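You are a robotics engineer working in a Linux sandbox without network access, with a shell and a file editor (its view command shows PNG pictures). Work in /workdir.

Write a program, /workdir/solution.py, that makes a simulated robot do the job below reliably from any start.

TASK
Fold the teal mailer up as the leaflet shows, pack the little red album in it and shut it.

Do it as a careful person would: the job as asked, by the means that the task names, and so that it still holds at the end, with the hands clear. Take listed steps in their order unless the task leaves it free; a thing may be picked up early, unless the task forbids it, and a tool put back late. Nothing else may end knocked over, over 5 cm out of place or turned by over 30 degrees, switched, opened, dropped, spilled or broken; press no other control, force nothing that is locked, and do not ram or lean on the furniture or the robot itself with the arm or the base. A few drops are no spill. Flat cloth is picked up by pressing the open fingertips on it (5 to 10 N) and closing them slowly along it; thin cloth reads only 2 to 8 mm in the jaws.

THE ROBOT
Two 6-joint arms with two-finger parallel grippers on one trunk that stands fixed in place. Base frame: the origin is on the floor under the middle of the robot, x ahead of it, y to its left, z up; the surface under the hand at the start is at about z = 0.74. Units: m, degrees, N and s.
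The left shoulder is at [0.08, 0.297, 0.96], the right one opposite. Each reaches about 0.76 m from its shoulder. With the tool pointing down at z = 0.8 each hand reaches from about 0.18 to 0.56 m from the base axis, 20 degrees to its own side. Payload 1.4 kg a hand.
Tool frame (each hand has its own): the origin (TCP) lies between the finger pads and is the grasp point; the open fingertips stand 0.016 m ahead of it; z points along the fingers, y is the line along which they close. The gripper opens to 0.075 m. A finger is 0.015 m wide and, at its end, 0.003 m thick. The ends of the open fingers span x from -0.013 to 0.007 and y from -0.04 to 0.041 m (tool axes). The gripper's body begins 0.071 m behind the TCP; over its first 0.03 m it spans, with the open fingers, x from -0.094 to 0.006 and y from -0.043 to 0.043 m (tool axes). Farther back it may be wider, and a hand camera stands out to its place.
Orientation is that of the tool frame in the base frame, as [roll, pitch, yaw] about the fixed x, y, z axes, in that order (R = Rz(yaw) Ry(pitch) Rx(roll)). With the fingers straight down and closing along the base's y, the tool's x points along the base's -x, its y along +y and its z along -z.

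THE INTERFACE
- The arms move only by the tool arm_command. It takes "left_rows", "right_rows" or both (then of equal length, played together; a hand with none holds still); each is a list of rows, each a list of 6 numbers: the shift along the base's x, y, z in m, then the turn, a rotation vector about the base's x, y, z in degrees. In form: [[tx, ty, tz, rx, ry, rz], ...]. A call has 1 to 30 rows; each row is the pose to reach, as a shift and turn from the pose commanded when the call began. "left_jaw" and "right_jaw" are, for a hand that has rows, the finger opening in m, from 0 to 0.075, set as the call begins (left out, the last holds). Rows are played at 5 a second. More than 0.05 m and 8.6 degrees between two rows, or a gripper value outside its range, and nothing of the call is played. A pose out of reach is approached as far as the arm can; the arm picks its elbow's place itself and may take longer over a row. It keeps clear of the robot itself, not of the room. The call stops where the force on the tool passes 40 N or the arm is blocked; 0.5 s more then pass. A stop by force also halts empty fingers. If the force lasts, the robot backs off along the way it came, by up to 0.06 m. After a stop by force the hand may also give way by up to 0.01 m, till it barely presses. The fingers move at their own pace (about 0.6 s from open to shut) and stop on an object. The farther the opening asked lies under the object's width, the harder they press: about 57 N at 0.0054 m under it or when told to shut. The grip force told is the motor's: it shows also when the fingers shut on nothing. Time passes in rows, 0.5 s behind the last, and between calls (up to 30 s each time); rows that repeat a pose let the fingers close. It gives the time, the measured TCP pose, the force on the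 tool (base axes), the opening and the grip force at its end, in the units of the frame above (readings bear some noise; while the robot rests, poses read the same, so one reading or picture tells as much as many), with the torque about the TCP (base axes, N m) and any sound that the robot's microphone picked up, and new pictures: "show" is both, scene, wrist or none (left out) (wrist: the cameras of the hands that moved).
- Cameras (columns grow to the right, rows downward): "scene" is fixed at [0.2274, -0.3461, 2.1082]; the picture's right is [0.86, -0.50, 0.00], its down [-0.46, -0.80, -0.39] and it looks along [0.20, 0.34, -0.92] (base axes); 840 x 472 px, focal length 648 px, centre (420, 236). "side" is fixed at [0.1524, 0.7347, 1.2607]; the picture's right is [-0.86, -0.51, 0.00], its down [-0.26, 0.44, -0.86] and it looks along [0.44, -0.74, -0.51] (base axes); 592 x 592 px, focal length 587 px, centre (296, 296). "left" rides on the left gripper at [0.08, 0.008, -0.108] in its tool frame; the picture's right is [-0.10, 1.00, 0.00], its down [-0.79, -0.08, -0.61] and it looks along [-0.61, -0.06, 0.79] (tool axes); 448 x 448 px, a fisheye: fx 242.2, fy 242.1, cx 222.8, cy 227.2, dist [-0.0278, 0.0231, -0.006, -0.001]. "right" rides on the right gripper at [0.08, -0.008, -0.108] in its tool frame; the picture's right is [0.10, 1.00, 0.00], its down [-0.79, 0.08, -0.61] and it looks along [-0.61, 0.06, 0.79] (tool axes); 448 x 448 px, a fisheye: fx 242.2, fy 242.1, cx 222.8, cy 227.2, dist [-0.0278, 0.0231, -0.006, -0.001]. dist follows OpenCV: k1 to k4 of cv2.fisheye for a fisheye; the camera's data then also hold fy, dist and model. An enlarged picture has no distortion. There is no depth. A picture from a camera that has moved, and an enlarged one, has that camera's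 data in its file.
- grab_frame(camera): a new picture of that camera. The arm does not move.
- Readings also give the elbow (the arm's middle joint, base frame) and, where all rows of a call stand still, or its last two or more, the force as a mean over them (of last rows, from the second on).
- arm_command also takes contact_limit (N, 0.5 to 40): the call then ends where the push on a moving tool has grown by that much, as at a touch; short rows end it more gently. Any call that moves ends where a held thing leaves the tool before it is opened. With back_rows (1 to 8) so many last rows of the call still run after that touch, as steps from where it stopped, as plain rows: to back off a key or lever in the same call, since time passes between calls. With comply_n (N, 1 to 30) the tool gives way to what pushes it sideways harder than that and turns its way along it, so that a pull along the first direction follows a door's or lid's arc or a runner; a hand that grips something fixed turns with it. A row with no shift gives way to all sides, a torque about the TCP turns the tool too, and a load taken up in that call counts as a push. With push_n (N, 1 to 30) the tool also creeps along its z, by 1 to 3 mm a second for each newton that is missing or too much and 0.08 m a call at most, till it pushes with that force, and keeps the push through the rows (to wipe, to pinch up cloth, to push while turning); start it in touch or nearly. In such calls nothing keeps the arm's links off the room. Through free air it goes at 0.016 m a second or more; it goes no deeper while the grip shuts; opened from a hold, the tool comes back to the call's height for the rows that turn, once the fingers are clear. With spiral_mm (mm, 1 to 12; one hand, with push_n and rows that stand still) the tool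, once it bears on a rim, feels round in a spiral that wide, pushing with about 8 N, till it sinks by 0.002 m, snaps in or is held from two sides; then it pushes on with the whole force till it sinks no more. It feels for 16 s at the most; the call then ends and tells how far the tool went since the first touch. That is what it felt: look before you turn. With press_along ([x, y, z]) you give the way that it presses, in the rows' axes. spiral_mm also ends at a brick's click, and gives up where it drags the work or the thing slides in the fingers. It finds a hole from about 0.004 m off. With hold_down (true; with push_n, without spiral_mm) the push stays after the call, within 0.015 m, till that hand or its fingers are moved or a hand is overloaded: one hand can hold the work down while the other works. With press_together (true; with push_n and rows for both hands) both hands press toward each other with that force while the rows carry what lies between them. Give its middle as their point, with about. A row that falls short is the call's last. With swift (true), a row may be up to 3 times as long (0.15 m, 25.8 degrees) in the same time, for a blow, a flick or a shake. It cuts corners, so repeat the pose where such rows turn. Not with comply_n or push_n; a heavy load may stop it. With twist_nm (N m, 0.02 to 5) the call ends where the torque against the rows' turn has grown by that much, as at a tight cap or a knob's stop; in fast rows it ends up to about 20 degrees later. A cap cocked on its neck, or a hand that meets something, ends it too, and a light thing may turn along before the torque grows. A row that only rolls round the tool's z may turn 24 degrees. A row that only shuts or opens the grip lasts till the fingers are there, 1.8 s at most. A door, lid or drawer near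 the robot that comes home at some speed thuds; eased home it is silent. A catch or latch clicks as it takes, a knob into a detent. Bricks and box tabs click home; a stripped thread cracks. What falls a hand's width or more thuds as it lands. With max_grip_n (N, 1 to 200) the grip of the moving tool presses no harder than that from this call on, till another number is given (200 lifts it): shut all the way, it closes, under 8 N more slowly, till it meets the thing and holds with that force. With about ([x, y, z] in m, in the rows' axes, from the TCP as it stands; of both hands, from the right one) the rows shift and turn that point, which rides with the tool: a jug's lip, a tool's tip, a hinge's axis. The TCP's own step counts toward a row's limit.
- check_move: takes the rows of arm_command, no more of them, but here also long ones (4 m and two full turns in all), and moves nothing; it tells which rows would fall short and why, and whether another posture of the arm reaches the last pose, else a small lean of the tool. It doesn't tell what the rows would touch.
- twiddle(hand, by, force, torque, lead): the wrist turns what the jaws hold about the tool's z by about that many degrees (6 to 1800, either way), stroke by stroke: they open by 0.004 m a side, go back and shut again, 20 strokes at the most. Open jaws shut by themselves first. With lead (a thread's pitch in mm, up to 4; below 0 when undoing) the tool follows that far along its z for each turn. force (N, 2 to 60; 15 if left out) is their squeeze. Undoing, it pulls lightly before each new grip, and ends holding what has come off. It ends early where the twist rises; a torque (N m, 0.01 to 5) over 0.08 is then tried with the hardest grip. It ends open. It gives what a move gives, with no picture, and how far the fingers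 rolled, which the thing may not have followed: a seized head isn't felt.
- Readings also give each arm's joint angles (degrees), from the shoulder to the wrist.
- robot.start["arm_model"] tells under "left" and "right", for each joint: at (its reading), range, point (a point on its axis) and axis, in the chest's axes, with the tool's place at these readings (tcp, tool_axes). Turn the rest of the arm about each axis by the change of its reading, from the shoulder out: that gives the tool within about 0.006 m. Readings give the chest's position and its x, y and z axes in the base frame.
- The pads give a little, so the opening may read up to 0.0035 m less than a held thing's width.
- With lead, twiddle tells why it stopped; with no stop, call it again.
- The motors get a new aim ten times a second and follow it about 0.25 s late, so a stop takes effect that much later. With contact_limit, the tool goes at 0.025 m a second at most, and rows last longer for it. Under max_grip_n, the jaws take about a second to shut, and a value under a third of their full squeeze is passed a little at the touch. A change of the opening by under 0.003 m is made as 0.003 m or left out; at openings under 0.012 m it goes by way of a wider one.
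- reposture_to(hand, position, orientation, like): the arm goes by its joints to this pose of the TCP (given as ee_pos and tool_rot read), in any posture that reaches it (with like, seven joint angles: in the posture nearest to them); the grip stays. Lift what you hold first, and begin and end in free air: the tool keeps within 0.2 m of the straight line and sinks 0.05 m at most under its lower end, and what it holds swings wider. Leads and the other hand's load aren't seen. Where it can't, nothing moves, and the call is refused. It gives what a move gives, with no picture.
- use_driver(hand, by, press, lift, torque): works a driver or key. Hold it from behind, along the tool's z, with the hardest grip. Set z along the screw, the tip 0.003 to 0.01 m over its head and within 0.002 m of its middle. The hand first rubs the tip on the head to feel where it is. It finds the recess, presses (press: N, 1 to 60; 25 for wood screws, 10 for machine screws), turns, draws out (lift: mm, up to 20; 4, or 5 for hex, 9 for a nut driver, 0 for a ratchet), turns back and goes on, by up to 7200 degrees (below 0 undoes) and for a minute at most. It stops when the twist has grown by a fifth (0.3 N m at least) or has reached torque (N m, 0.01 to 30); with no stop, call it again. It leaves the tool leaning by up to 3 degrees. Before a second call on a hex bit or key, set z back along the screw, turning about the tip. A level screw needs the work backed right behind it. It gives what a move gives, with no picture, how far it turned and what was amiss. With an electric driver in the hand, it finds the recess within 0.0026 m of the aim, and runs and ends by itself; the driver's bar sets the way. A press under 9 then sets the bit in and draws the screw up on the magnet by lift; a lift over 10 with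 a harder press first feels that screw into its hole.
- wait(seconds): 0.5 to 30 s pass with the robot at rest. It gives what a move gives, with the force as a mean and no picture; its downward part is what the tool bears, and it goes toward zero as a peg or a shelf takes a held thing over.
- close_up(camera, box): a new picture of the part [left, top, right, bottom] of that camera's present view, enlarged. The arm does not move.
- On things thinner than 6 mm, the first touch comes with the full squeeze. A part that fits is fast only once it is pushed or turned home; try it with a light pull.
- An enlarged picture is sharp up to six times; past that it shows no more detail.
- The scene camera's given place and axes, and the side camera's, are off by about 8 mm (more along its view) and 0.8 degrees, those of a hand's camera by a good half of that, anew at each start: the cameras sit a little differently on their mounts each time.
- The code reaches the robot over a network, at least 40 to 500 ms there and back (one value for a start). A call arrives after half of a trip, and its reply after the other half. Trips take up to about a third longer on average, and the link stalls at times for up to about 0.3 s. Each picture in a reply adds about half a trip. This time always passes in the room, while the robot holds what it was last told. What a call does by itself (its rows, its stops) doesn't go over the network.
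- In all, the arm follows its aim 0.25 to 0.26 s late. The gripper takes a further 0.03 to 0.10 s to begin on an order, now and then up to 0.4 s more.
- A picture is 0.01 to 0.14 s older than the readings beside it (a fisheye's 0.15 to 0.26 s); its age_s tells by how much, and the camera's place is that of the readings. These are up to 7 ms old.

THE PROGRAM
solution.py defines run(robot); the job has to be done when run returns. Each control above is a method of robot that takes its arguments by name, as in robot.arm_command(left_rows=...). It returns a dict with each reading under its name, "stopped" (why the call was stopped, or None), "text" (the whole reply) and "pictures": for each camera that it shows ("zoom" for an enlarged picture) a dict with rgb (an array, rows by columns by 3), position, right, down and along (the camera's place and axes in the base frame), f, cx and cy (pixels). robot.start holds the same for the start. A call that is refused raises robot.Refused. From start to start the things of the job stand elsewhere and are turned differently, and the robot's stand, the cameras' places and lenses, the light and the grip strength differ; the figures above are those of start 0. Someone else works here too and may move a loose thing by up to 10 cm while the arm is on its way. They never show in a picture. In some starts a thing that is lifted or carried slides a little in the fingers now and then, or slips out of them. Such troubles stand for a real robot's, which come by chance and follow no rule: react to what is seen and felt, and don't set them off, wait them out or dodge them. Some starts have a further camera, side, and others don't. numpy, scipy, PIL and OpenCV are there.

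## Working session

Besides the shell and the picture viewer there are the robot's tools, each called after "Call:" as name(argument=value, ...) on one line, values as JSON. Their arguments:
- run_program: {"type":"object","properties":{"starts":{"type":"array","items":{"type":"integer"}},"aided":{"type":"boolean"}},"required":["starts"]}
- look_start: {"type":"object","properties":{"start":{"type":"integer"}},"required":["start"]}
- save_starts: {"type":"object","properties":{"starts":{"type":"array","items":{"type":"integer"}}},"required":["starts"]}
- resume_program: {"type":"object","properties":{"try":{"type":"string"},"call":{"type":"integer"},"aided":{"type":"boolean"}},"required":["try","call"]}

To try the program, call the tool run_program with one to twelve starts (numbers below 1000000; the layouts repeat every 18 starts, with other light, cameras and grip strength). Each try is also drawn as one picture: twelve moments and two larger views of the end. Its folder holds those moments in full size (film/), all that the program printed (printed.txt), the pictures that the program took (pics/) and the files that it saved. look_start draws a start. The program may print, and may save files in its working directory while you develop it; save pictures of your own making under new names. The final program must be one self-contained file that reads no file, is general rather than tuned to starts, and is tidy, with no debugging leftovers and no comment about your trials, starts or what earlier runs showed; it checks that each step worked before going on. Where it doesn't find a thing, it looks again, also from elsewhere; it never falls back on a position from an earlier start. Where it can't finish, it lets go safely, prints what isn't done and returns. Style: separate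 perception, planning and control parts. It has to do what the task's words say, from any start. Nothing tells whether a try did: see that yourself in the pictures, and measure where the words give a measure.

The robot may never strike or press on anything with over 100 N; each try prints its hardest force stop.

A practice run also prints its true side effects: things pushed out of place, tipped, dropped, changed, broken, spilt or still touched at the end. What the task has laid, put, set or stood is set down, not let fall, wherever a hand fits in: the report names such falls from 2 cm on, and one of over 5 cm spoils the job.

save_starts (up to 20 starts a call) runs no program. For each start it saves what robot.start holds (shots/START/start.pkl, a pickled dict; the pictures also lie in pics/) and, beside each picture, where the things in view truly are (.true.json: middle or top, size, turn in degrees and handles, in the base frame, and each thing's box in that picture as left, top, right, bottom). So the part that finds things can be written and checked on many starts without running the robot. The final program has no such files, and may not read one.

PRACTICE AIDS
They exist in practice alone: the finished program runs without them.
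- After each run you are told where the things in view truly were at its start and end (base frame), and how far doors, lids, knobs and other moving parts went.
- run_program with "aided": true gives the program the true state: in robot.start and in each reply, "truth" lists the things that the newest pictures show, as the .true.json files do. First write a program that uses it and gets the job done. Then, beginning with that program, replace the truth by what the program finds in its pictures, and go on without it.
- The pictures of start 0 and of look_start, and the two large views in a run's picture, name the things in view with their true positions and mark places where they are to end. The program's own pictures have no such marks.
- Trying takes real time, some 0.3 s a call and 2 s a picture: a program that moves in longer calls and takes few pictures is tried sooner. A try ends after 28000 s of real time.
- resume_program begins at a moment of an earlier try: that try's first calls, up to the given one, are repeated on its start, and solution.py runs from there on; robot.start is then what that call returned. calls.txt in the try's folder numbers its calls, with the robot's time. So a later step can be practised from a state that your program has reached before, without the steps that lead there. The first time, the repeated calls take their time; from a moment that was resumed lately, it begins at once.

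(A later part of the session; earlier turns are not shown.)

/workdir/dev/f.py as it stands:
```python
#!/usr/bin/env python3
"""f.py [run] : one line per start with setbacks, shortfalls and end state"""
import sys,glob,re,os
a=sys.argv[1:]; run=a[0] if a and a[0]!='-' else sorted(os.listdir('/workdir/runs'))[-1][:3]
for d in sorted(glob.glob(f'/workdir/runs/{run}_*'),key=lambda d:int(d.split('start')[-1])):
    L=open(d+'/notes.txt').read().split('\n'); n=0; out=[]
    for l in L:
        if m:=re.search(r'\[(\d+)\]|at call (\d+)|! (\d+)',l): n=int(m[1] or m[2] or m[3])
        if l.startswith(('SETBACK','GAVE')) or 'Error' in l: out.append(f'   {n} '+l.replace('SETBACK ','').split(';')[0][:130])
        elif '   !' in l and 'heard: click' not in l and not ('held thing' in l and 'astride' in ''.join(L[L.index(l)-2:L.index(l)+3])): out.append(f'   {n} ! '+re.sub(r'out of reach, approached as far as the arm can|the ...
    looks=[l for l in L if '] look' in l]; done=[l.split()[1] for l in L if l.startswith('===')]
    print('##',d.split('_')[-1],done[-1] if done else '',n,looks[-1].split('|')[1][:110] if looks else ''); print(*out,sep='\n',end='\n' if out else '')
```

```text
truly, parts that move: teal mailer left front ear turns from 90 (shut) to 0 (open) degrees: -0 at the start, -10.7 to 145.1 on the way, 89.5 at the end; teal mailer front wall turns from 90 (shut) to 0 (open) degrees: 0 at the start, 0 to 139.7 on the way, 89.6 at the end; teal mailer left outer wall turns from 90 (shut) to 0 (open) degrees: -0 at the start, -0.1 to 90.5 on the way, 89.5 at the end; teal mailer left wall top turns from 90 (shut) to 0 (open) degrees: 0 at the start, 0 to 96.3 on the way, 92.1 at the end; teal mailer left inner wall turns from 90 (shut) to 0 (open) degrees: 0 at the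 start, -1.6 to 111.2 on the way, 87.1 at the end; teal mailer right front ear turns from 90 (shut) to 0 (open) degrees: -0 at the start, -10.7 to 134.3 on the way, 89.5 at the end; teal mailer left back ear turns from 90 (shut) to 0 (open) degrees: 0 at the start, -10.2 to 154 on the way, 89.5 at the end; teal mailer back wall turns from 90 (shut) to 0 (open) degrees: -0 at the start, -0 to 92.3 on the way, 90.9 at the end

start 429: the program ran to its end; ended at 996 s after 720 calls; force stops 0; side effects: none; picture: runs/167_start429/film.png
truly, at the start (base frame, m): teal mailer middle [0.268, 0.124, 0.741], turned -29.0 degrees; little red album middle [0.551, -0.06, 0.751], turned 160.0 degrees; teal mailer inside top [0.27, 0.128, 0.743], turned -29.0 degrees; teal mailer back wall middle [0.309, 0.2, 0.741], turned to -0.0 degrees (shut 90.0, open 0.0); teal mailer lid middle [0.349, 0.273, 0.741], turned to -0.0 degrees (shut 90.0, open 0.0); teal mailer left lid wing middle [0.261, 0.323, 0.741], turned to 0.0 degrees (shut 90.0, open 0.0); teal mailer left back ear middle [0.207, 0.254, 0.741], turned to 0.0 degrees (shut 90.0, open 0.0); teal mailer tuck flap middle [0.388, 0.343, 0.741], turned to -0.0 degrees (shut 90.0, open 0.0); teal mailer right lid wing middle [0.439, 0.226, 0.741], turned to 0.0 degrees (shut 90.0, open 0.0); teal mailer right back ear middle [0.41, 0.143, 0.741], turned to 0.0 degrees (shut 90.0, open 0.0); teal mailer left outer wall middle [0.163, 0.182, 0.741], turned to -0.0 degrees (shut 90.0, open 0.0); teal mailer left wall top middle [0.137, 0.196, 0.741], turned to 0.0 degrees (shut 90.0, open 0.0); teal mailer right outer wall middle [0.373, 0.067, 0.741], turned to -0.0 degrees (shut 90.0, open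 0.0); teal mailer left inner wall middle [0.111, 0.21, 0.741], turned to 0.0 degrees (shut 90.0, open 0.0); teal mailer right wall top middle [0.4, 0.053, 0.741], turned to 0.0 degrees (shut 90.0, open 0.0); teal mailer front wall middle [0.227, 0.05, 0.741], turned to 0.0 degrees (shut 90.0, open 0.0)
truly, at the end (base frame, m): teal mailer middle [0.435, 0.028, 0.741], turned -49.0 degrees; little red album middle [0.441, 0.023, 0.754], turned -139.0 degrees; teal mailer inside top [0.438, 0.03, 0.743], turned -49.0 degrees; teal mailer left wall top middle [0.375, 0.095, 0.794], turned to 90.8 degrees (shut 90.0, open 0.0); teal mailer left back ear middle [0.4, 0.117, 0.766], turned to 89.5 degrees (shut 90.0, open 0.0); teal mailer left outer wall middle [0.373, 0.098, 0.768], turned to 89.5 degrees (shut 90.0, open 0.0); teal mailer left inner wall middle [0.378, 0.092, 0.768], turned to 88.5 degrees (shut 90.0, open 0.0); teal mailer left lid wing middle [0.38, 0.09, 0.773], turned to 88.8 degrees (shut 90.0, open 0.0); mailer leaflet middle [0.61, 0.527, 0.873], turned -46.0 degrees; teal mailer back wall middle [0.479, 0.067, 0.768], turned to 90.9 degrees (shut 90.0, open 0.0); teal mailer lid middle [0.435, 0.028, 0.792], turned to 91.4 degrees (shut 90.0, open 0.0); teal mailer right front ear middle [0.47, -0.062, 0.767], turned to 89.5 degrees (shut 90.0, open 0.0); teal mailer front wall middle [0.391, -0.011, 0.768], turned to 89.6 degrees (shut 90.0, open 0.0); teal mailer tuck flap middle [0.393, -0.009, 0.767], turned to 88.0 degrees (shut 90.0, open 0.0)
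truly, parts that move: teal mailer back wall turns from 90 (shut) to 0 (open) degrees: -0 at the start, -0 to 92.3 on the way, 90.9 at the end; teal mailer lid turns from 90 (shut) to 0 (open) degrees: -0 at the start, -0 to 91.5 on the way, 91.4 at the end; teal mailer left lid wing turns from 90 (shut) to 0 (open) degrees: 0 at the start, -3.9 to 95.4 on the way, 88.8 at the end; teal mailer left back ear turns from 90 (shut) to 0 (open) degrees: 0 at the start, -9.3 to 153.7 on the way, 89.5 at the end; teal mailer tuck flap turns from 90 (shut) to 0 (open) degrees: -0 at the start, -17.8 to 127.6 on the way, 88 at the end; teal mailer right lid wing turns from 90 (shut) to 0 (open) degrees: 0 at the start, -0.5 to 95.1 on the way, 88.8 at the end; teal mailer right back ear turns from 90 (shut) to 0 (open) degrees: 0 at the start, -1 to 137.8 on the way, 89.5 at the end; teal mailer left outer wall turns from 90 (shut) to 0 (open) degrees: -0 at the start, -0 to 90.5 on the way, 89.5 at the end

start 430: the program ran to its end; ended at 961 s after 654 calls; force stops 0; side effects: none; picture: runs/167_start430/film.png
truly, at the start (base frame, m): teal mailer middle [0.414, 0.163, 0.741], turned -96.0 degrees; little red album middle [0.651, -0.02, 0.751], turned 111.0 degrees; teal mailer inside top [0.418, 0.163, 0.743], turned -96.0 degrees; teal mailer right inner wall middle [0.394, -0.015, 0.741], turned to 0.0 degrees (shut 90.0, open 0.0); teal mailer right wall top middle [0.397, 0.015, 0.741], turned to 0.0 degrees (shut 90.0, open 0.0); teal mailer right front ear middle [0.317, 0.058, 0.741], turned to -0.0 degrees (shut 90.0, open 0.0); teal mailer right outer wall middle [0.401, 0.044, 0.741], turned to -0.0 degrees (shut 90.0,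 open 0.0); teal mailer right back ear middle [0.485, 0.039, 0.741], turned to 0.0 degrees (shut 90.0, open 0.0); teal mailer left front ear middle [0.343, 0.288, 0.741], turned to -0.0 degrees (shut 90.0, open 0.0); teal mailer front wall middle [0.329, 0.173, 0.741], turned to 0.0 degrees (shut 90.0, open 0.0); teal mailer left outer wall middle [0.427, 0.283, 0.741], turned to -0.0 degrees (shut 90.0, open 0.0); teal mailer left wall top middle [0.431, 0.312, 0.741], turned to 0.0 degrees (shut 90.0, open 0.0); teal mailer left inner wall middle [0.434, 0.342, 0.741], turned to 0.0 degrees (shut 90.0, open 0.0); teal mailer left back ear middle [0.511, 0.269, 0.741], turned to 0.0 degrees (shut 90.0, open 0.0); teal mailer right lid wing middle [0.573, 0.044, 0.741], turned to 0.0 degrees (shut 90.0, open 0.0); teal mailer back wall middle [0.499, 0.154, 0.741], turned to -0.0 degrees (shut 90.0, open 0.0)
truly, at the end (base frame, m): teal mailer middle [0.433, 0.02, 0.741], turned -50.0 degrees; little red album middle [0.446, 0.014, 0.754], turned -139.0 degrees; teal mailer inside top [0.436, 0.022, 0.743], turned -50.0 degrees; teal mailer left wall top middle [0.375, 0.089, 0.795], turned to 87.9 degrees (shut 90.0, open 0.0); teal mailer left back ear middle [0.4, 0.11, 0.766], turned to 89.5 degrees (shut 90.0, open 0.0); teal mailer left outer wall middle [0.373, 0.091, 0.768], turned to 89.5 degrees (shut 90.0, open 0.0); teal mailer left inner wall middle [0.378, 0.086, 0.769], turned to 91.3 degrees (shut 90.0, open 0.0); teal mailer left lid wing middle [0.38, 0.083, 0.773], turned to 88.8 degrees (shut 90.0, open 0.0); teal mailer left front ear middle [0.35, 0.067, 0.767], turned to 89.5 degrees (shut 90.0, open 0.0); teal mailer right front ear middle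 [0.466, -0.07, 0.767], turned to 89.5 degrees (shut 90.0, open 0.0); teal mailer back wall middle [0.478, 0.058, 0.768], turned to 90.9 degrees (shut 90.0, open 0.0); teal mailer lid middle [0.434, 0.02, 0.792], turned to 91.4 degrees (shut 90.0, open 0.0); teal mailer front wall middle [0.388, -0.018, 0.768], turned to 89.6 degrees (shut 90.0, open 0.0); teal mailer tuck flap middle [0.39, -0.016, 0.767], turned to 88.0 degrees (shut 90.0, open 0.0); teal mailer right wall top middle [0.492, -0.049, 0.794], turned to 92.1 degrees (shut 90.0, open 0.0)
truly, parts that move: teal mailer right inner wall turns from 90 (shut) to 0 (open) degrees: 0 at the start, 0 to 106.9 on the way, 87.1 at the end; teal mailer right wall top turns from 90 (shut) to 0 (open) degrees: 0 at the start, 0 to 99.1 on the way, 92.1 at the end; teal mailer right front ear turns from 90 (shut) to 0 (open) degrees: -0 at the start, -10.7 to 133.5 on the way, 89.5 at the end; teal mailer right outer wall turns from 90 (shut) to 0 (open) degrees: -0 at the start, -1 to 90.5 on the way, 89.5 at the end; teal mailer right back ear turns from 90 (shut) to 0 (open) degrees: 0 at the start, -1 to 141.5 on the way, 89.5 at the end; teal mailer left front ear turns from 90 (shut) to 0 (open) degrees: -0 at the start, -10.7 to 142.4 on the way, 89.5 at the end; teal mailer front wall turns from 90 (shut) to 0 (open) degrees: 0 at the start, 0 to 139.7 on the way, 89.6 at the end; teal mailer left outer wall turns from 90 (shut) to 0 (open) degrees: -0 at the start, -0 to 90.5 on the way, 89.5 at the end

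start 431: the program ran to its end; ended at 1099 s after 694 calls; force stops 0; side effects: none; picture: runs/167_start431/film.png
truly, at the start (base frame, m): teal mailer middle [0.338, 0.124, 0.741], turned -61.0 degrees; little red album middle [0.368, -0.133, 0.751], turned 30.0 degrees; teal mailer inside top [0.342, 0.126, 0.743], turned -61.0 degrees; teal mailer left outer wall middle [0.281, 0.23, 0.741], turned to -0.0 degrees (shut 90.0, open 0.0); teal mailer left front ear middle [0.209, 0.185, 0.741], turned to -0.0 degrees (shut 90.0, open 0.0); teal mailer left wall top middle [0.266, 0.256, 0.741], turned to 0.0 degrees (shut 90.0, open 0.0); teal mailer front wall middle [0.264, 0.083, 0.741], turned to 0.0 degrees (shut 90.0, open 0.0); teal mailer left inner wall middle [0.252, 0.281, 0.741], turned to 0.0 degrees (shut 90.0, open 0.0); teal mailer left back ear middle [0.357, 0.266, 0.741], turned to 0.0 degrees (shut 90.0, open 0.0); teal mailer back wall middle [0.414, 0.165, 0.741], turned to -0.0 degrees (shut 90.0, open 0.0); teal mailer right front ear middle [0.32, -0.018, 0.741], turned to -0.0 degrees (shut 90.0, open 0.0); teal mailer right outer wall middle [0.396, 0.019, 0.741], turned to -0.0 degrees (shut 90.0, open 0.0); teal mailer left lid wing middle [0.44, 0.295, 0.741], turned to 0.0 degrees (shut 90.0, open 0.0); teal mailer lid middle [0.487, 0.206, 0.741], turned to -0.0 degrees (shut 90.0, open 0.0); teal mailer right wall top middle [0.41, -0.007, 0.741], turned to 0.0 degrees (shut 90.0, open 0.0); teal mailer right back ear middle [0.468, 0.063, 0.741], turned to 0.0 degrees (shut 90.0, open 0.0)
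truly, at the end (base frame, m): teal mailer middle [0.424, 0.025, 0.741], turned -50.0 degrees; little red album middle [0.429, 0.017, 0.754], turned 40.0 degrees; teal mailer inside top [0.427, 0.028, 0.743], turned -50.0 degrees; teal mailer left wall top middle [0.366, 0.094, 0.794], turned to 91.6 degrees (shut 90.0, open 0.0); teal mailer left back ear middle [0.391, 0.115, 0.766], turned to 89.5 degrees (shut 90.0, open 0.0); teal mailer left outer wall middle [0.363, 0.097, 0.768], turned to 89.5 degrees (shut 90.0, open 0.0); teal mailer left inner wall middle [0.368, 0.091, 0.768], turned to 87.6 degrees (shut 90.0, open 0.0); teal mailer left lid wing middle [0.371, 0.088, 0.773], turned to 88.8 degrees (shut 90.0, open 0.0); teal mailer left front ear middle [0.34, 0.073, 0.767], turned to 89.5 degrees (shut 90.0, open 0.0); teal mailer right front ear middle [0.457, -0.065, 0.767], turned to 89.5 degrees (shut 90.0, open 0.0); teal mailer back wall middle [0.469, 0.063, 0.768], turned to 90.9 degrees (shut 90.0, open 0.0); teal mailer lid middle [0.424, 0.026, 0.792], turned to 91.5 degrees (shut 90.0, open 0.0); teal mailer front wall middle [0.379, -0.013, 0.768], turned to 89.6 degrees (shut 90.0, open 0.0); teal mailer tuck flap middle [0.381, -0.011, 0.767], turned to 88.0 degrees (shut 90.0, open 0.0); teal mailer right wall top middle [0.482, -0.043, 0.795], turned to 90.3 degrees (shut 90.0, open 0.0); teal mailer right outer wall middle [0.484, -0.046, 0.768], turned to 89.5 degrees (shut 90.0, open 0.0)
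truly, parts that move: teal mailer left outer wall turns from 90 (shut) to 0 (open) degrees: -0 at the start, -0 to 90.5 on the way, 89.5 at the end; teal mailer left front ear turns from 90 (shut) to 0 (open) degrees: -0 at the start, -11.5 to 144.8 on the way, 89.5 at the end; teal mailer left wall top turns from 90 (shut) to 0 (open) degrees: 0 at the start, 0 to 94.7 on the way, 91.6 at the end; teal mailer front wall turns from 90 (shut) to 0 (open) degrees: 0 at the start, 0 to 140.1 on the way, 89.6 at the end; teal mailer left inner wall turns from 90 (shut) to 0 (open) degrees: 0 at the start, -0.3 to 111.7 on the way, 87.6 at the end; teal mailer left back ear turns from 90 (shut) to 0 (open) degrees: 0 at the start, -9.9 to 155.3 on the way, 89.5 at the end; teal mailer back wall turns from 90 (shut) to 0 (open) degrees: -0 at the start, -0 to 92.3 on the way, 90.9 at the end; teal mailer right front ear turns from 90 (shut) to 0 (open) degrees: -0 at the start, -11.5 to 134.2 on the way, 89.5 at the end
Trying again, because stopped in row 1 (right hand): the held thing left the tool; the commanded pose is now the measured one
Trying again, because the album was missed

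start 432: the program ran to its end; ended at 910 s after 640 calls; force stops 0; side effects: none; picture: runs/167_start432/film.png
truly, at the start (base frame, m): teal mailer middle [0.379, 0.134, 0.741], turned -105.0 degrees; little red album middle [0.526, -0.137, 0.751], turned -45.0 degrees; teal mailer inside top [0.383, 0.133, 0.743], turned -105.0 degrees; teal mailer left front ear middle [0.328, 0.268, 0.741], turned to -0.0 degrees (shut 90.0, open 0.0); teal mailer front wall middle [0.297, 0.156, 0.741], turned to 0.0 degrees (shut 90.0, open 0.0); teal mailer left outer wall middle [0.41, 0.249, 0.741], turned to -0.0 degrees (shut 90.0, open 0.0); teal mailer left wall top middle [0.418, 0.278, 0.741], turned to 0.0 degrees (shut 90.0, open 0.0); teal mailer left inner wall middle [0.426, 0.307, 0.741], turned to 0.0 degrees (shut 90.0, open 0.0); teal mailer left back ear middle [0.491, 0.223, 0.741], turned to 0.0 degrees (shut 90.0, open 0.0); teal mailer back wall middle [0.461, 0.111, 0.741], turned to -0.0 degrees (shut 90.0, open 0.0); teal mailer right front ear middle [0.267, 0.044, 0.741], turned to -0.0 degrees (shut 90.0, open 0.0); teal mailer right outer wall middle [0.347, 0.018, 0.741], turned to -0.0 degrees (shut 90.0, open 0.0); teal mailer right wall top middle [0.339, -0.011, 0.741], turned to 0.0 degrees (shut 90.0, open 0.0); teal mailer right back ear middle [0.43, 0.0, 0.741], turned to 0.0 degrees (shut 90.0, open 0.0); teal mailer left lid wing middle [0.57, 0.186, 0.741], turned to 0.0 degrees (shut 90.0, open 0.0); teal mailer lid middle [0.542, 0.089, 0.741], turned to -0.0 degrees (shut 90.0, open 0.0)
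truly, at the end (base frame, m): teal mailer middle [0.432, 0.023, 0.741], turned -50.0 degrees; little red album middle [0.433, 0.02, 0.754], turned 40.0 degrees; teal mailer inside top [0.435, 0.025, 0.743], turned -50.0 degrees; teal mailer left wall top middle [0.374, 0.091, 0.794], turned to 92.1 degrees (shut 90.0, open 0.0); teal mailer left back ear middle [0.399, 0.113, 0.766], turned to 89.5 degrees (shut 90.0, open 0.0); teal mailer left outer wall middle [0.371, 0.094, 0.768], turned to 89.5 degrees (shut 90.0, open 0.0); teal mailer left inner wall middle [0.376, 0.089, 0.768], turned to 87.1 degrees (shut 90.0, open 0.0); teal mailer left lid wing middle [0.379, 0.086, 0.773], turned to 88.8 degrees (shut 90.0, open 0.0); teal mailer left front ear middle [0.348, 0.07, 0.767], turned to 89.5 degrees (shut 90.0, open 0.0); teal mailer right front ear middle [0.465, -0.068, 0.767], turned to 89.5 degrees (shut 90.0, open 0.0); teal mailer back wall middle [0.477, 0.061, 0.768], turned to 90.8 degrees (shut 90.0, open 0.0); teal mailer lid middle [0.432, 0.023, 0.792], turned to 91.5 degrees (shut 90.0, open 0.0); teal mailer front wall middle [0.387, -0.016, 0.768], turned to 89.7 degrees (shut 90.0, open 0.0); teal mailer tuck flap middle [0.389, -0.014, 0.767], turned to 88.0 degrees (shut 90.0, open 0.0); teal mailer right wall top middle [0.49, -0.046, 0.794], turned to 92.4 degrees (shut 90.0, open 0.0); teal mailer right outer wall middle [0.492, -0.049, 0.768], turned to 89.5 degrees (shut 90.0, open 0.0)
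truly, parts that move: teal mailer left front ear turns from 90 (shut) to 0 (open) degrees: -0 at the start, -13.1 to 146.3 on the way, 89.5 at the end; teal mailer front wall turns from 90 (shut) to 0 (open) degrees: 0 at the start, 0 to 140.9 on the way, 89.7 at the end; teal mailer left outer wall turns from 90 (shut) to 0 (open) degrees: -0 at the start, -0 to 90.5 on the way, 89.5 at the end; teal mailer left wall top turns from 90 (shut) to 0 (open) degrees: 0 at the start, 0 to 95 on the way, 92.1 at the end; teal mailer left inner wall turns from 90 (shut) to 0 (open) degrees: 0 at the start, -1.3 to 111.8 on the way, 87.1 at the end; teal mailer left back ear turns from 90 (shut) to 0 (open) degrees: 0 at the start, -10.2 to 149.6 on the way, 89.5 at the end; teal mailer back wall turns from 90 (shut) to 0 (open) degrees: -0 at the start, -0 to 140.8 on the way, 90.8 at the end; teal mailer right front ear turns from 90 (shut) to 0 (open) degrees: -0 at the start, -13.1 to 134.5 on the way, 89.5 at the end

start 433: the program ran to its end; ended at 976 s after 657 calls; force stops 0; side effects: none; picture: runs/167_start433/film.png
truly, at the start (base frame, m): teal mailer middle [0.286, 0.099, 0.741], turned -66.0 degrees; little red album middle [0.543, -0.035, 0.751], turned -164.0 degrees; teal mailer inside top [0.29, 0.101, 0.743], turned -66.0 degrees; teal mailer left outer wall middle [0.238, 0.209, 0.741], turned to -0.0 degrees (shut 90.0, open 0.0); teal mailer left back ear middle [0.317, 0.239, 0.741], turned to 0.0 degrees (shut 90.0, open 0.0); teal mailer back wall middle [0.365, 0.133, 0.741], turned to -0.0 degrees (shut 90.0, open 0.0); teal mailer left wall top middle [0.226, 0.236, 0.741], turned to 0.0 degrees (shut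 90.0, open 0.0); teal mailer left inner wall middle [0.214, 0.263, 0.741], turned to 0.0 degrees (shut 90.0, open 0.0); teal mailer left front ear middle [0.163, 0.171, 0.741], turned to -0.0 degrees (shut 90.0, open 0.0); teal mailer front wall middle [0.208, 0.065, 0.741], turned to 0.0 degrees (shut 90.0, open 0.0); teal mailer left lid wing middle [0.402, 0.26, 0.741], turned to 0.0 degrees (shut 90.0, open 0.0); teal mailer lid middle [0.441, 0.167, 0.741], turned to -0.0 degrees (shut 90.0, open 0.0); teal mailer right outer wall middle [0.335, -0.011, 0.741], turned to -0.0 degrees (shut 90.0, open 0.0); teal mailer right back ear middle [0.41, 0.027, 0.741], turned to 0.0 degrees (shut 90.0, open 0.0); teal mailer right front ear middle [0.256, -0.041, 0.741], turned to -0.0 degrees (shut 90.0, open 0.0); teal mailer right lid wing middle [0.484, 0.075, 0.741], turned to 0.0 degrees (shut 90.0, open 0.0)
truly, at the end (base frame, m): teal mailer middle [0.434, 0.017, 0.741], turned -50.0 degrees; little red album middle [0.44, 0.01, 0.754], turned -140.0 degrees; teal mailer inside top [0.437, 0.019, 0.743], turned -50.0 degrees; teal mailer left wall top middle [0.375, 0.085, 0.795], turned to 86.9 degrees (shut 90.0, open 0.0); teal mailer left back ear middle [0.4, 0.106, 0.766], turned to 89.5 degrees (shut 90.0, open 0.0); teal mailer left outer wall middle [0.373, 0.088, 0.768], turned to 89.5 degrees (shut 90.0, open 0.0); teal mailer left inner wall middle [0.378, 0.082, 0.769], turned to 92.3 degrees (shut 90.0, open 0.0); teal mailer left lid wing middle [0.381, 0.079, 0.773], turned to 88.8 degrees (shut 90.0, open 0.0); teal mailer left front ear middle [0.35, 0.064, 0.767], turned to 89.5 degrees (shut 90.0, open 0.0); mailer leaflet middle [0.634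, 0.506, 0.873], turned -46.0 degrees; teal mailer right front ear middle [0.467, -0.074, 0.767], turned to 89.5 degrees (shut 90.0, open 0.0); teal mailer front wall middle [0.389, -0.022, 0.768], turned to 89.6 degrees (shut 90.0, open 0.0); teal mailer tuck flap middle [0.391, -0.02, 0.767], turned to 88.0 degrees (shut 90.0, open 0.0); teal mailer back wall middle [0.479, 0.054, 0.768], turned to 90.9 degrees (shut 90.0, open 0.0); teal mailer lid middle [0.435, 0.017, 0.792], turned to 91.5 degrees (shut 90.0, open 0.0); teal mailer right wall top middle [0.492, -0.052, 0.794], turned to 92.8 degrees (shut 90.0, open 0.0)
truly, parts that move: teal mailer left outer wall turns from 90 (shut) to 0 (open) degrees: -0 at the start, -0.1 to 90.5 on the way, 89.5 at the end; teal mailer left back ear turns from 90 (shut) to 0 (open) degrees: 0 at the start, -9.3 to 151.2 on the way, 89.5 at the end; teal mailer back wall turns from 90 (shut) to 0 (open) degrees: -0 at the start, -0 to 92.3 on the way, 90.9 at the end; teal mailer left wall top turns from 90 (shut) to 0 (open) degrees: 0 at the start, 0 to 94 on the way, 86.9 at the end; teal mailer left inner wall turns from 90 (shut) to 0 (open) degrees: 0 at the start, -1.4 to 111.2 on the way, 92.3 at the end; teal mailer left front ear turns from 90 (shut) to 0 (open) degrees: -0 at the start, -12.1 to 141.4 on the way, 89.5 at the end; teal mailer front wall turns from 90 (shut) to 0 (open) degrees: 0 at the start, 0 to 140.4 on the way, 89.6 at the end; teal mailer left lid wing turns from 90 (shut) to 0 (open) degrees: 0 at the start, -3.3 to 94.6 on the way, 88.8 at the end

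start 434: the program ran to its end; ended at 1097 s after 660 calls; force stops 0; side effects: none; picture: runs/167_start434/film.png
truly, at the start (base frame, m): teal mailer middle [0.348, 0.107, 0.741], turned -29.0 degrees; little red album middle [0.642, -0.091, 0.751], turned -81.0 degrees; teal mailer inside top [0.35, 0.111, 0.743], turned -29.0 degrees; teal mailer left outer wall middle [0.243, 0.164, 0.741], turned to -0.0 degrees (shut 90.0, open 0.0); teal mailer left wall top middle [0.216, 0.179, 0.741], turned to 0.0 degrees (shut 90.0, open 0.0); teal mailer left back ear middle [0.286, 0.236, 0.741], turned to 0.0 degrees (shut 90.0, open 0.0); teal mailer back wall middle [0.389, 0.182, 0.741], turned to -0.0 degrees (shut 90.0, open 0.0); teal mailer left front ear middle [0.206, 0.088, 0.741], turned to -0.0 degrees (shut 90.0, open 0.0); teal mailer left inner wall middle [0.191, 0.193, 0.741], turned to 0.0 degrees (shut 90.0, open 0.0); teal mailer front wall middle [0.307, 0.032, 0.741], turned to 0.0 degrees (shut 90.0, open 0.0); teal mailer left lid wing middle [0.341, 0.306, 0.741], turned to 0.0 degrees (shut 90.0, open 0.0); teal mailer lid middle [0.429, 0.256, 0.741], turned to -0.0 degrees (shut 90.0, open 0.0); teal mailer right outer wall middle [0.453, 0.05, 0.741], turned to -0.0 degrees (shut 90.0, open 0.0); teal mailer right back ear middle [0.49, 0.126, 0.741], turned to 0.0 degrees (shut 90.0, open 0.0); teal mailer right front ear middle [0.41, -0.022, 0.741], turned to -0.0 degrees (shut 90.0, open 0.0); teal mailer right wall top middle [0.48, 0.036, 0.741], turned to 0.0 degrees (shut 90.0, open 0.0)
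truly, at the end (base frame, m): teal mailer middle [0.437, 0.039, 0.741], turned -48.0 degrees; little red album middle [0.445, 0.033, 0.754], turned 43.0 degrees; teal mailer inside top [0.44, 0.042, 0.743], turned -48.0 degrees; teal mailer left wall top middle [0.376, 0.105, 0.794], turned to 91.4 degrees (shut 90.0, open 0.0); teal mailer left back ear middle [0.4, 0.127, 0.766], turned to 89.5 degrees (shut 90.0, open 0.0); teal mailer left outer wall middle [0.374, 0.108, 0.768], turned to 89.5 degrees (shut 90.0, open 0.0); teal mailer left inner wall middle [0.379, 0.103, 0.768], turned to 87.8 degrees (shut 90.0, open 0.0); teal mailer left lid wing middle [0.382, 0.1, 0.773], turned to 88.8 degrees (shut 90.0, open 0.0); teal mailer left front ear middle [0.352, 0.083, 0.767], turned to 89.5 degrees (shut 90.0, open 0.0); teal mailer back wall middle [0.48, 0.078, 0.768], turned to 90.9 degrees (shut 90.0, open 0.0); teal mailer lid middle [0.438, 0.039, 0.792], turned to 91.4 degrees (shut 90.0, open 0.0); teal mailer right front ear middle [0.474, -0.05, 0.767], turned to 89.5 degrees (shut 90.0, open 0.0); teal mailer front wall middle [0.394, -0.001, 0.768], turned to 89.6 degrees (shut 90.0, open 0.0)
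truly, parts that move: teal mailer left outer wall turns from 90 (shut) to 0 (open) degrees: -0 at the start, -0 to 90.5 on the way, 89.5 at the end; teal mailer left wall top turns from 90 (shut) to 0 (open) degrees: 0 at the start, 0 to 98.8 on the way, 91.4 at the end; teal mailer left back ear turns from 90 (shut) to 0 (open) degrees: 0 at the start, -9.6 to 151.1 on the way, 89.5 at the end; teal mailer back wall turns from 90 (shut) to 0 (open) degrees: -0 at the start, -0 to 92.3 on the way, 90.9 at the end; teal mailer left front ear turns from 90 (shut) to 0 (open) degrees: -0 at the start, -11.9 to 141 on the way, 89.5 at the end; teal mailer left inner wall turns from 90 (shut) to 0 (open) degrees: 0 at the start, -1.4 to 111.3 on the way, 87.8 at the end; teal mailer front wall turns from 90 (shut) to 0 (open) degrees: 0 at the start, 0 to 140.3 on the way, 89.6 at the end; teal mailer left lid wing turns from 90 (shut) to 0 (open) degrees: 0 at the start, -2.6 to 95.3 on the way, 88.8 at the end

start 435: the program ran to its end; ended at 1341 s after 889 calls; force stops 1, the hardest at 40 N; side effects: none; picture: runs/167_start435/film.png
truly, at the start (base frame, m): teal mailer middle [0.402, 0.168, 0.741], turned -118.0 degrees; little red album middle [0.428, -0.156, 0.751], turned 89.0 degrees; teal mailer inside top [0.405, 0.166, 0.743], turned -118.0 degrees; teal mailer front wall middle [0.327, 0.208, 0.741], turned to 0.0 degrees (shut 90.0, open 0.0); teal mailer right inner wall middle [0.316, 0.01, 0.741], turned to 0.0 degrees (shut 90.0, open 0.0); teal mailer left front ear middle [0.383, 0.31, 0.741], turned to -0.0 degrees (shut 90.0, open 0.0); teal mailer left outer wall middle [0.459, 0.273, 0.741], turned to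 -0.0 degrees (shut 90.0, open 0.0); teal mailer right wall top middle [0.33, 0.036, 0.741], turned to 0.0 degrees (shut 90.0, open 0.0); teal mailer left wall top middle [0.473, 0.3, 0.741], turned to 0.0 degrees (shut 90.0, open 0.0); teal mailer right outer wall middle [0.344, 0.062, 0.741], turned to -0.0 degrees (shut 90.0, open 0.0); teal mailer left inner wall middle [0.487, 0.325, 0.741], turned to 0.0 degrees (shut 90.0, open 0.0); teal mailer back wall middle [0.477, 0.127, 0.741], turned to -0.0 degrees (shut 90.0, open 0.0); teal mailer right front ear middle [0.272, 0.106, 0.741], turned to -0.0 degrees (shut 90.0, open 0.0); teal mailer left back ear middle [0.531, 0.23, 0.741], turned to 0.0 degrees (shut 90.0, open 0.0); teal mailer right back ear middle [0.42, 0.026, 0.741], turned to 0.0 degrees (shut 90.0, open 0.0); teal mailer lid middle [0.551, 0.087, 0.741], turned to -0.0 degrees (shut 90.0, open 0.0)
truly, at the end (base frame, m): teal mailer middle [0.459, 0.053, 0.741], turned -42.0 degrees; little red album middle [0.467, 0.053, 0.754], turned -135.0 degrees; teal mailer inside top [0.462, 0.056, 0.743], turned -42.0 degrees; teal mailer left wall top middle [0.392, 0.113, 0.795], turned to 87.7 degrees (shut 90.0, open 0.0); teal mailer left back ear middle [0.414, 0.138, 0.766], turned to 89.5 degrees (shut 90.0, open 0.0); teal mailer left outer wall middle [0.389, 0.116, 0.768], turned to 89.5 degrees (shut 90.0, open 0.0); teal mailer left inner wall middle [0.395, 0.111, 0.769], turned to 91.6 degrees (shut 90.0, open 0.0); teal mailer left lid wing middle [0.398, 0.108, 0.773], turned to 88.8 degrees (shut 90.0, open 0.0); teal mailer left front ear middle [0.37, 0.089, 0.767], turned to 89.5 degrees (shut 90.0, open 0.0); teal mailer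 back wall middle [0.498, 0.097, 0.768], turned to 90.9 degrees (shut 90.0, open 0.0); teal mailer lid middle [0.459, 0.054, 0.792], turned to 91.4 degrees (shut 90.0, open 0.0)
truly, parts that move: teal mailer front wall turns from 90 (shut) to 0 (open) degrees: 0 at the start, 0 to 140.3 on the way, 89.6 at the end; teal mailer right inner wall turns from 90 (shut) to 0 (open) degrees: 0 at the start, 0 to 108.2 on the way, 86.4 at the end; teal mailer left front ear turns from 90 (shut) to 0 (open) degrees: -0 at the start, -12 to 139.5 on the way, 89.5 at the end; teal mailer left outer wall turns from 90 (shut) to 0 (open) degrees: -0 at the start, -0.1 to 90.5 on the way, 89.5 at the end; teal mailer right wall top turns from 90 (shut) to 0 (open) degrees: 0 at the start, -0.1 to 99.6 on the way, 92.9 at the end; teal mailer left wall top turns from 90 (shut) to 0 (open) degrees: 0 at the start, 0 to 98.1 on the way, 87.7 at the end; teal mailer right outer wall turns from 90 (shut) to 0 (open) degrees: -0 at the start, -0.9 to 90.5 on the way, 89.5 at the end; teal mailer left inner wall turns from 90 (shut) to 0 (open) degrees: 0 at the start, -1.4 to 111.1 on the way, 91.6 at the end
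Trying again, because the tuck flap did not go in behind the front wall
Trying again, because stopped in row 2 (right hand): the force on the tool passed its limit at 40 N (the readings are from after the stop); the commanded pose is now the measured one
Trying again, because the tuck flap did not go in behind the front wall
Trying again, because the tuck flap did not go in behind the front wall

start 436: the program ran to its end; ended at 983 s after 642 calls; force stops 0; side effects: none; picture: runs/167_start436/film.png
truly, at the start (base frame, m): teal mailer middle [0.316, 0.151, 0.741], turned -67.0 degrees; little red album middle [0.632, -0.11, 0.751], turned 34.0 degrees; teal mailer inside top [0.319, 0.152, 0.743], turned -67.0 degrees; teal mailer left outer wall middle [0.27, 0.261, 0.741], turned to -0.0 degrees (shut 90.0, open 0.0); teal mailer left back ear middle [0.349, 0.29, 0.741], turned to 0.0 degrees (shut 90.0, open 0.0); teal mailer left wall top middle [0.258, 0.289, 0.741], turned to 0.0 degrees (shut 90.0, open 0.0); teal mailer left inner wall middle [0.247, 0.316, 0.741], turned to 0.0 degrees (shut 90.0, open 0.0); teal mailer back wall middle [0.395, 0.183, 0.741], turned to -0.0 degrees (shut 90.0, open 0.0); teal mailer left front ear middle [0.193, 0.225, 0.741], turned to -0.0 degrees (shut 90.0, open 0.0); teal mailer left lid wing middle [0.435, 0.31, 0.741], turned to 0.0 degrees (shut 90.0, open 0.0); teal mailer front wall middle [0.237, 0.118, 0.741], turned to 0.0 degrees (shut 90.0, open 0.0); teal mailer lid middle [0.472, 0.216, 0.741], turned to -0.0 degrees (shut 90.0, open 0.0); teal mailer right outer wall middle [0.362, 0.04, 0.741], turned to -0.0 degrees (shut 90.0, open 0.0); teal mailer right back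 ear middle [0.438, 0.076, 0.741], turned to 0.0 degrees (shut 90.0, open 0.0); teal mailer right front ear middle [0.282, 0.011, 0.741], turned to -0.0 degrees (shut 90.0, open 0.0); teal mailer right lid wing middle [0.512, 0.123, 0.741], turned to 0.0 degrees (shut 90.0, open 0.0)
truly, at the end (base frame, m): teal mailer middle [0.424, 0.025, 0.741], turned -47.0 degrees; little red album middle [0.431, 0.018, 0.754], turned 43.0 degrees; teal mailer inside top [0.427, 0.027, 0.743], turned -47.0 degrees; teal mailer left wall top middle [0.362, 0.09, 0.794], turned to 92.0 degrees (shut 90.0, open 0.0); teal mailer left back ear middle [0.386, 0.112, 0.766], turned to 89.5 degrees (shut 90.0, open 0.0); teal mailer left outer wall middle [0.36, 0.092, 0.768], turned to 89.5 degrees (shut 90.0, open 0.0); teal mailer left inner wall middle [0.365, 0.087, 0.768], turned to 87.2 degrees (shut 90.0, open 0.0); teal mailer left lid wing middle [0.367, 0.084, 0.773], turned to 88.8 degrees (shut 90.0, open 0.0); teal mailer left front ear middle [0.338, 0.067, 0.767], turned to 89.5 degrees (shut 90.0, open 0.0); teal mailer right front ear middle [0.462, -0.064, 0.767], turned to 89.5 degrees (shut 90.0, open 0.0); teal mailer back wall middle [0.467, 0.065, 0.768], turned to 90.9 degrees (shut 90.0, open 0.0); teal mailer front wall middle [0.381, -0.016, 0.768], turned to 89.5 degrees (shut 90.0, open 0.0); teal mailer tuck flap middle [0.383, -0.014, 0.767], turned to 88.1 degrees (shut 90.0, open 0.0); teal mailer lid middle [0.425, 0.025, 0.792], turned to 91.4 degrees (shut 90.0, open 0.0); mailer leaflet middle [0.675, 0.475, 0.873], turned -49.0 degrees; teal mailer right wall top middle [0.486, -0.041, 0.794], turned to 92.3 degrees (shut 90.0, open 0.0)
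truly, parts that move: teal mailer left outer wall turns from 90 (shut) to 0 (open) degrees: -0 at the start, -0 to 90.5 on the way, 89.5 at the end; teal mailer left back ear turns from 90 (shut) to 0 (open) degrees: 0 at the start, -9.1 to 151.3 on the way, 89.5 at the end; teal mailer left wall top turns from 90 (shut) to 0 (open) degrees: 0 at the start, 0 to 94.7 on the way, 92 at the end; teal mailer left inner wall turns from 90 (shut) to 0 (open) degrees: 0 at the start, -1.9 to 111.5 on the way, 87.2 at the end; teal mailer back wall turns from 90 (shut) to 0 (open) degrees: -0 at the start, -0 to 92.8 on the way, 90.9 at the end; teal mailer left front ear turns from 90 (shut) to 0 (open) degrees: -0 at the start, -12.1 to 143.9 on the way, 89.5 at the end; teal mailer left lid wing turns from 90 (shut) to 0 (open) degrees: 0 at the start, -3.8 to 94.9 on the way, 88.8 at the end; teal mailer front wall turns from 90 (shut) to 0 (open) degrees: 0 at the start, 0 to 140.4 on the way, 89.5 at the end

start 437: the program ran to its end; ended at 1031 s after 670 calls; force stops 1, the hardest at 40 N; side effects: none; picture: runs/167_start437/film.png
truly, at the start (base frame, m): teal mailer middle [0.384, 0.166, 0.741], turned -28.0 degrees; little red album middle [0.686, -0.102, 0.751], turned -71.0 degrees; teal mailer inside top [0.386, 0.17, 0.743], turned -28.0 degrees; teal mailer left back ear middle [0.322, 0.295, 0.741], turned to 0.0 degrees (shut 90.0, open 0.0); teal mailer left outer wall middle [0.279, 0.223, 0.741], turned to -0.0 degrees (shut 90.0, open 0.0); teal mailer left wall top middle [0.252, 0.238, 0.741], turned to 0.0 degrees (shut 90.0, open 0.0); teal mailer left inner wall middle [0.227, 0.252, 0.741], turned to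 0.0 degrees (shut 90.0, open 0.0); teal mailer back wall middle [0.425, 0.241, 0.741], turned to -0.0 degrees (shut 90.0, open 0.0); teal mailer left lid wing middle [0.377, 0.365, 0.741], turned to 0.0 degrees (shut 90.0, open 0.0); teal mailer left front ear middle [0.242, 0.147, 0.741], turned to -0.0 degrees (shut 90.0, open 0.0); teal mailer lid middle [0.465, 0.315, 0.741], turned to -0.0 degrees (shut 90.0, open 0.0); teal mailer front wall middle [0.343, 0.091, 0.741], turned to 0.0 degrees (shut 90.0, open 0.0); teal mailer tuck flap middle [0.503, 0.386, 0.741], turned to -0.0 degrees (shut 90.0, open 0.0); teal mailer right back ear middle [0.526, 0.185, 0.741], turned to 0.0 degrees (shut 90.0, open 0.0); teal mailer right lid wing middle [0.555, 0.268, 0.741], turned to 0.0 degrees (shut 90.0, open 0.0); teal mailer right outer wall middle [0.49, 0.109, 0.741], turned to -0.0 degrees (shut 90.0, open 0.0)
truly, at the end (base frame, m): teal mailer middle [0.443, 0.025, 0.741], turned -49.0 degrees; little red album middle [0.445, 0.021, 0.754], turned 41.0 degrees; teal mailer inside top [0.446, 0.028, 0.743], turned -49.0 degrees; teal mailer left wall top middle [0.384, 0.094, 0.794], turned to 91.7 degrees (shut 90.0, open 0.0); teal mailer left back ear middle [0.409, 0.115, 0.766], turned to 89.5 degrees (shut 90.0, open 0.0); teal mailer left outer wall middle [0.382, 0.096, 0.768], turned to 89.5 degrees (shut 90.0, open 0.0); teal mailer left inner wall middle [0.387, 0.091, 0.768], turned to 87.5 degrees (shut 90.0, open 0.0); teal mailer left lid wing middle [0.389, 0.088, 0.773], turned to 88.7 degrees (shut 90.0, open 0.0); teal mailer left front ear middle [0.359, 0.072, 0.767], turned to 89.5 degrees (shut 90.0, open 0.0); teal mailer back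 wall middle [0.488, 0.063, 0.768], turned to 90.8 degrees (shut 90.0, open 0.0); teal mailer right front ear middle [0.476, -0.065, 0.767], turned to 89.5 degrees (shut 90.0, open 0.0); teal mailer lid middle [0.444, 0.026, 0.792], turned to 91.5 degrees (shut 90.0, open 0.0); teal mailer front wall middle [0.398, -0.013, 0.768], turned to 89.6 degrees (shut 90.0, open 0.0); teal mailer tuck flap middle [0.4, -0.011, 0.767], turned to 88.0 degrees (shut 90.0, open 0.0)
truly, parts that move: teal mailer left back ear turns from 90 (shut) to 0 (open) degrees: 0 at the start, -9.6 to 147 on the way, 89.5 at the end; teal mailer left outer wall turns from 90 (shut) to 0 (open) degrees: -0 at the start, -0 to 90.5 on the way, 89.5 at the end; teal mailer left wall top turns from 90 (shut) to 0 (open) degrees: 0 at the start, 0 to 94.2 on the way, 91.7 at the end; teal mailer left inner wall turns from 90 (shut) to 0 (open) degrees: 0 at the start, -1.3 to 111 on the way, 87.5 at the end; teal mailer back wall turns from 90 (shut) to 0 (open) degrees: -0 at the start, -0 to 92.3 on the way, 90.8 at the end; teal mailer left lid wing turns from 90 (shut) to 0 (open) degrees: 0 at the start, -3.4 to 94.1 on the way, 88.7 at the end; teal mailer left front ear turns from 90 (shut) to 0 (open) degrees: -0 at the start, -11.1 to 145 on the way, 89.5 at the end; teal mailer lid turns from 90 (shut) to 0 (open) degrees: -0 at the start, -1.2 to 91.5 on the way, 91.5 at the end
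Trying again, because stopped in row 4 (left hand): the force on the tool passed its limit at 40 N (the readings are from after the stop); the commanded pose is now the measured one
```

```bash
cd /workdir; python dev/f.py 167
```

```text
## start426 press_lid 646  dxy=[-1  0] dyaw=-0 tilt=0 ri=86(+4) rt=93(-3) f=90 rw=89 l=91(-3) li=87(+3) lw=89(-4) t=88
## start427 press_lid 642  dxy=[0 1] dyaw=-0 tilt=0 lt=84(+6) f=90 li=96(-6) lw=89 l=92(-3) rt=93(-3) ri=86(+4) rw=89 t=88(-4)
   263 ! stopped in row 5 (left hand): the held thing left the tool
## start428 press_lid 654  dxy=[0 0] dyaw=0 tilt=0 f=90 ri=86(+4) rt=93(-3) lw=89 l=91(-3) rw=89 t=88
## start429 press_lid 711  dxy=[-1 -1] dyaw=0 tilt=0 l=91 lw=89 t=88 rw=89 f=90 ri=87(+3)
## start430 press_lid 645  dxy=[2 0] dyaw=1 tilt=0 f=90 rw=89 lw=89 l=91 t=88
## start431 press_lid 685  dxy=[0 1] dyaw=1 tilt=0 f=90 lw=89(-3) l=92 t=88(-3) rw=89
   444 ! stopped in row 1 (right hand): the held thing left the tool
   444 pack_album stopped in row 1 (right hand): the held thing left the tool
   468 pack_album the album was missed
## start432 press_lid 631  dxy=[0 2] dyaw=1 tilt=0 f=90 lw=89 l=92 ri=87(+3) rw=89 t=88(-4)
## start433 press_lid 648  dxy=[0 1] dyaw=1 tilt=0 lt=87(+3) f=90 lw=89(-3) l=92 rw=89(+3) t=88(-3) ri=86(+4)
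## start434 press_lid 651  dxy=[-1  1] dyaw=0 tilt=0 f=90 lw=89 l=91 rt=93(-3) t=88(-4) rw=89 ri=86(+4)
## start435 press_lid 880  dxy=[1 2] dyaw=0 tilt=0 f=90 ri=86(+4) l=91 rw=89 lw=89(-4) t=88(-4)
   624 enter_tuck the tuck flap did not go in behind the front wall
   673 ! stopped in row 2 (right hand): the force on the tool passed its limit at 40 N 
   673 enter_tuck stopped in row 2 (right hand): the force on the tool passed its limit at 40 N (the readings are from after the stop)
   724 enter_tuck the tuck flap did not go in behind the front wall
   781 enter_tuck the tuck flap did not go in behind the front wall
## start436 press_lid 634  dxy=[1 2] dyaw=1 tilt=0 lw=89(-3) f=90 l=91 rw=89 t=88 ri=87(+3)
## start437 press_lid 661  dxy=[1 0] dyaw=0 tilt=0 lw=89(-3) l=92 f=90 t=88(-8) rw=89 rt=93(-3) ri=86(+4)
   280 ! stopped in row 4 (left hand): the force on the tool passed its limit at 40 N 
   280 fold_left_wall stopped in row 4 (left hand): the force on the tool passed its limit at 40 N (the readings are from after the stop)
```

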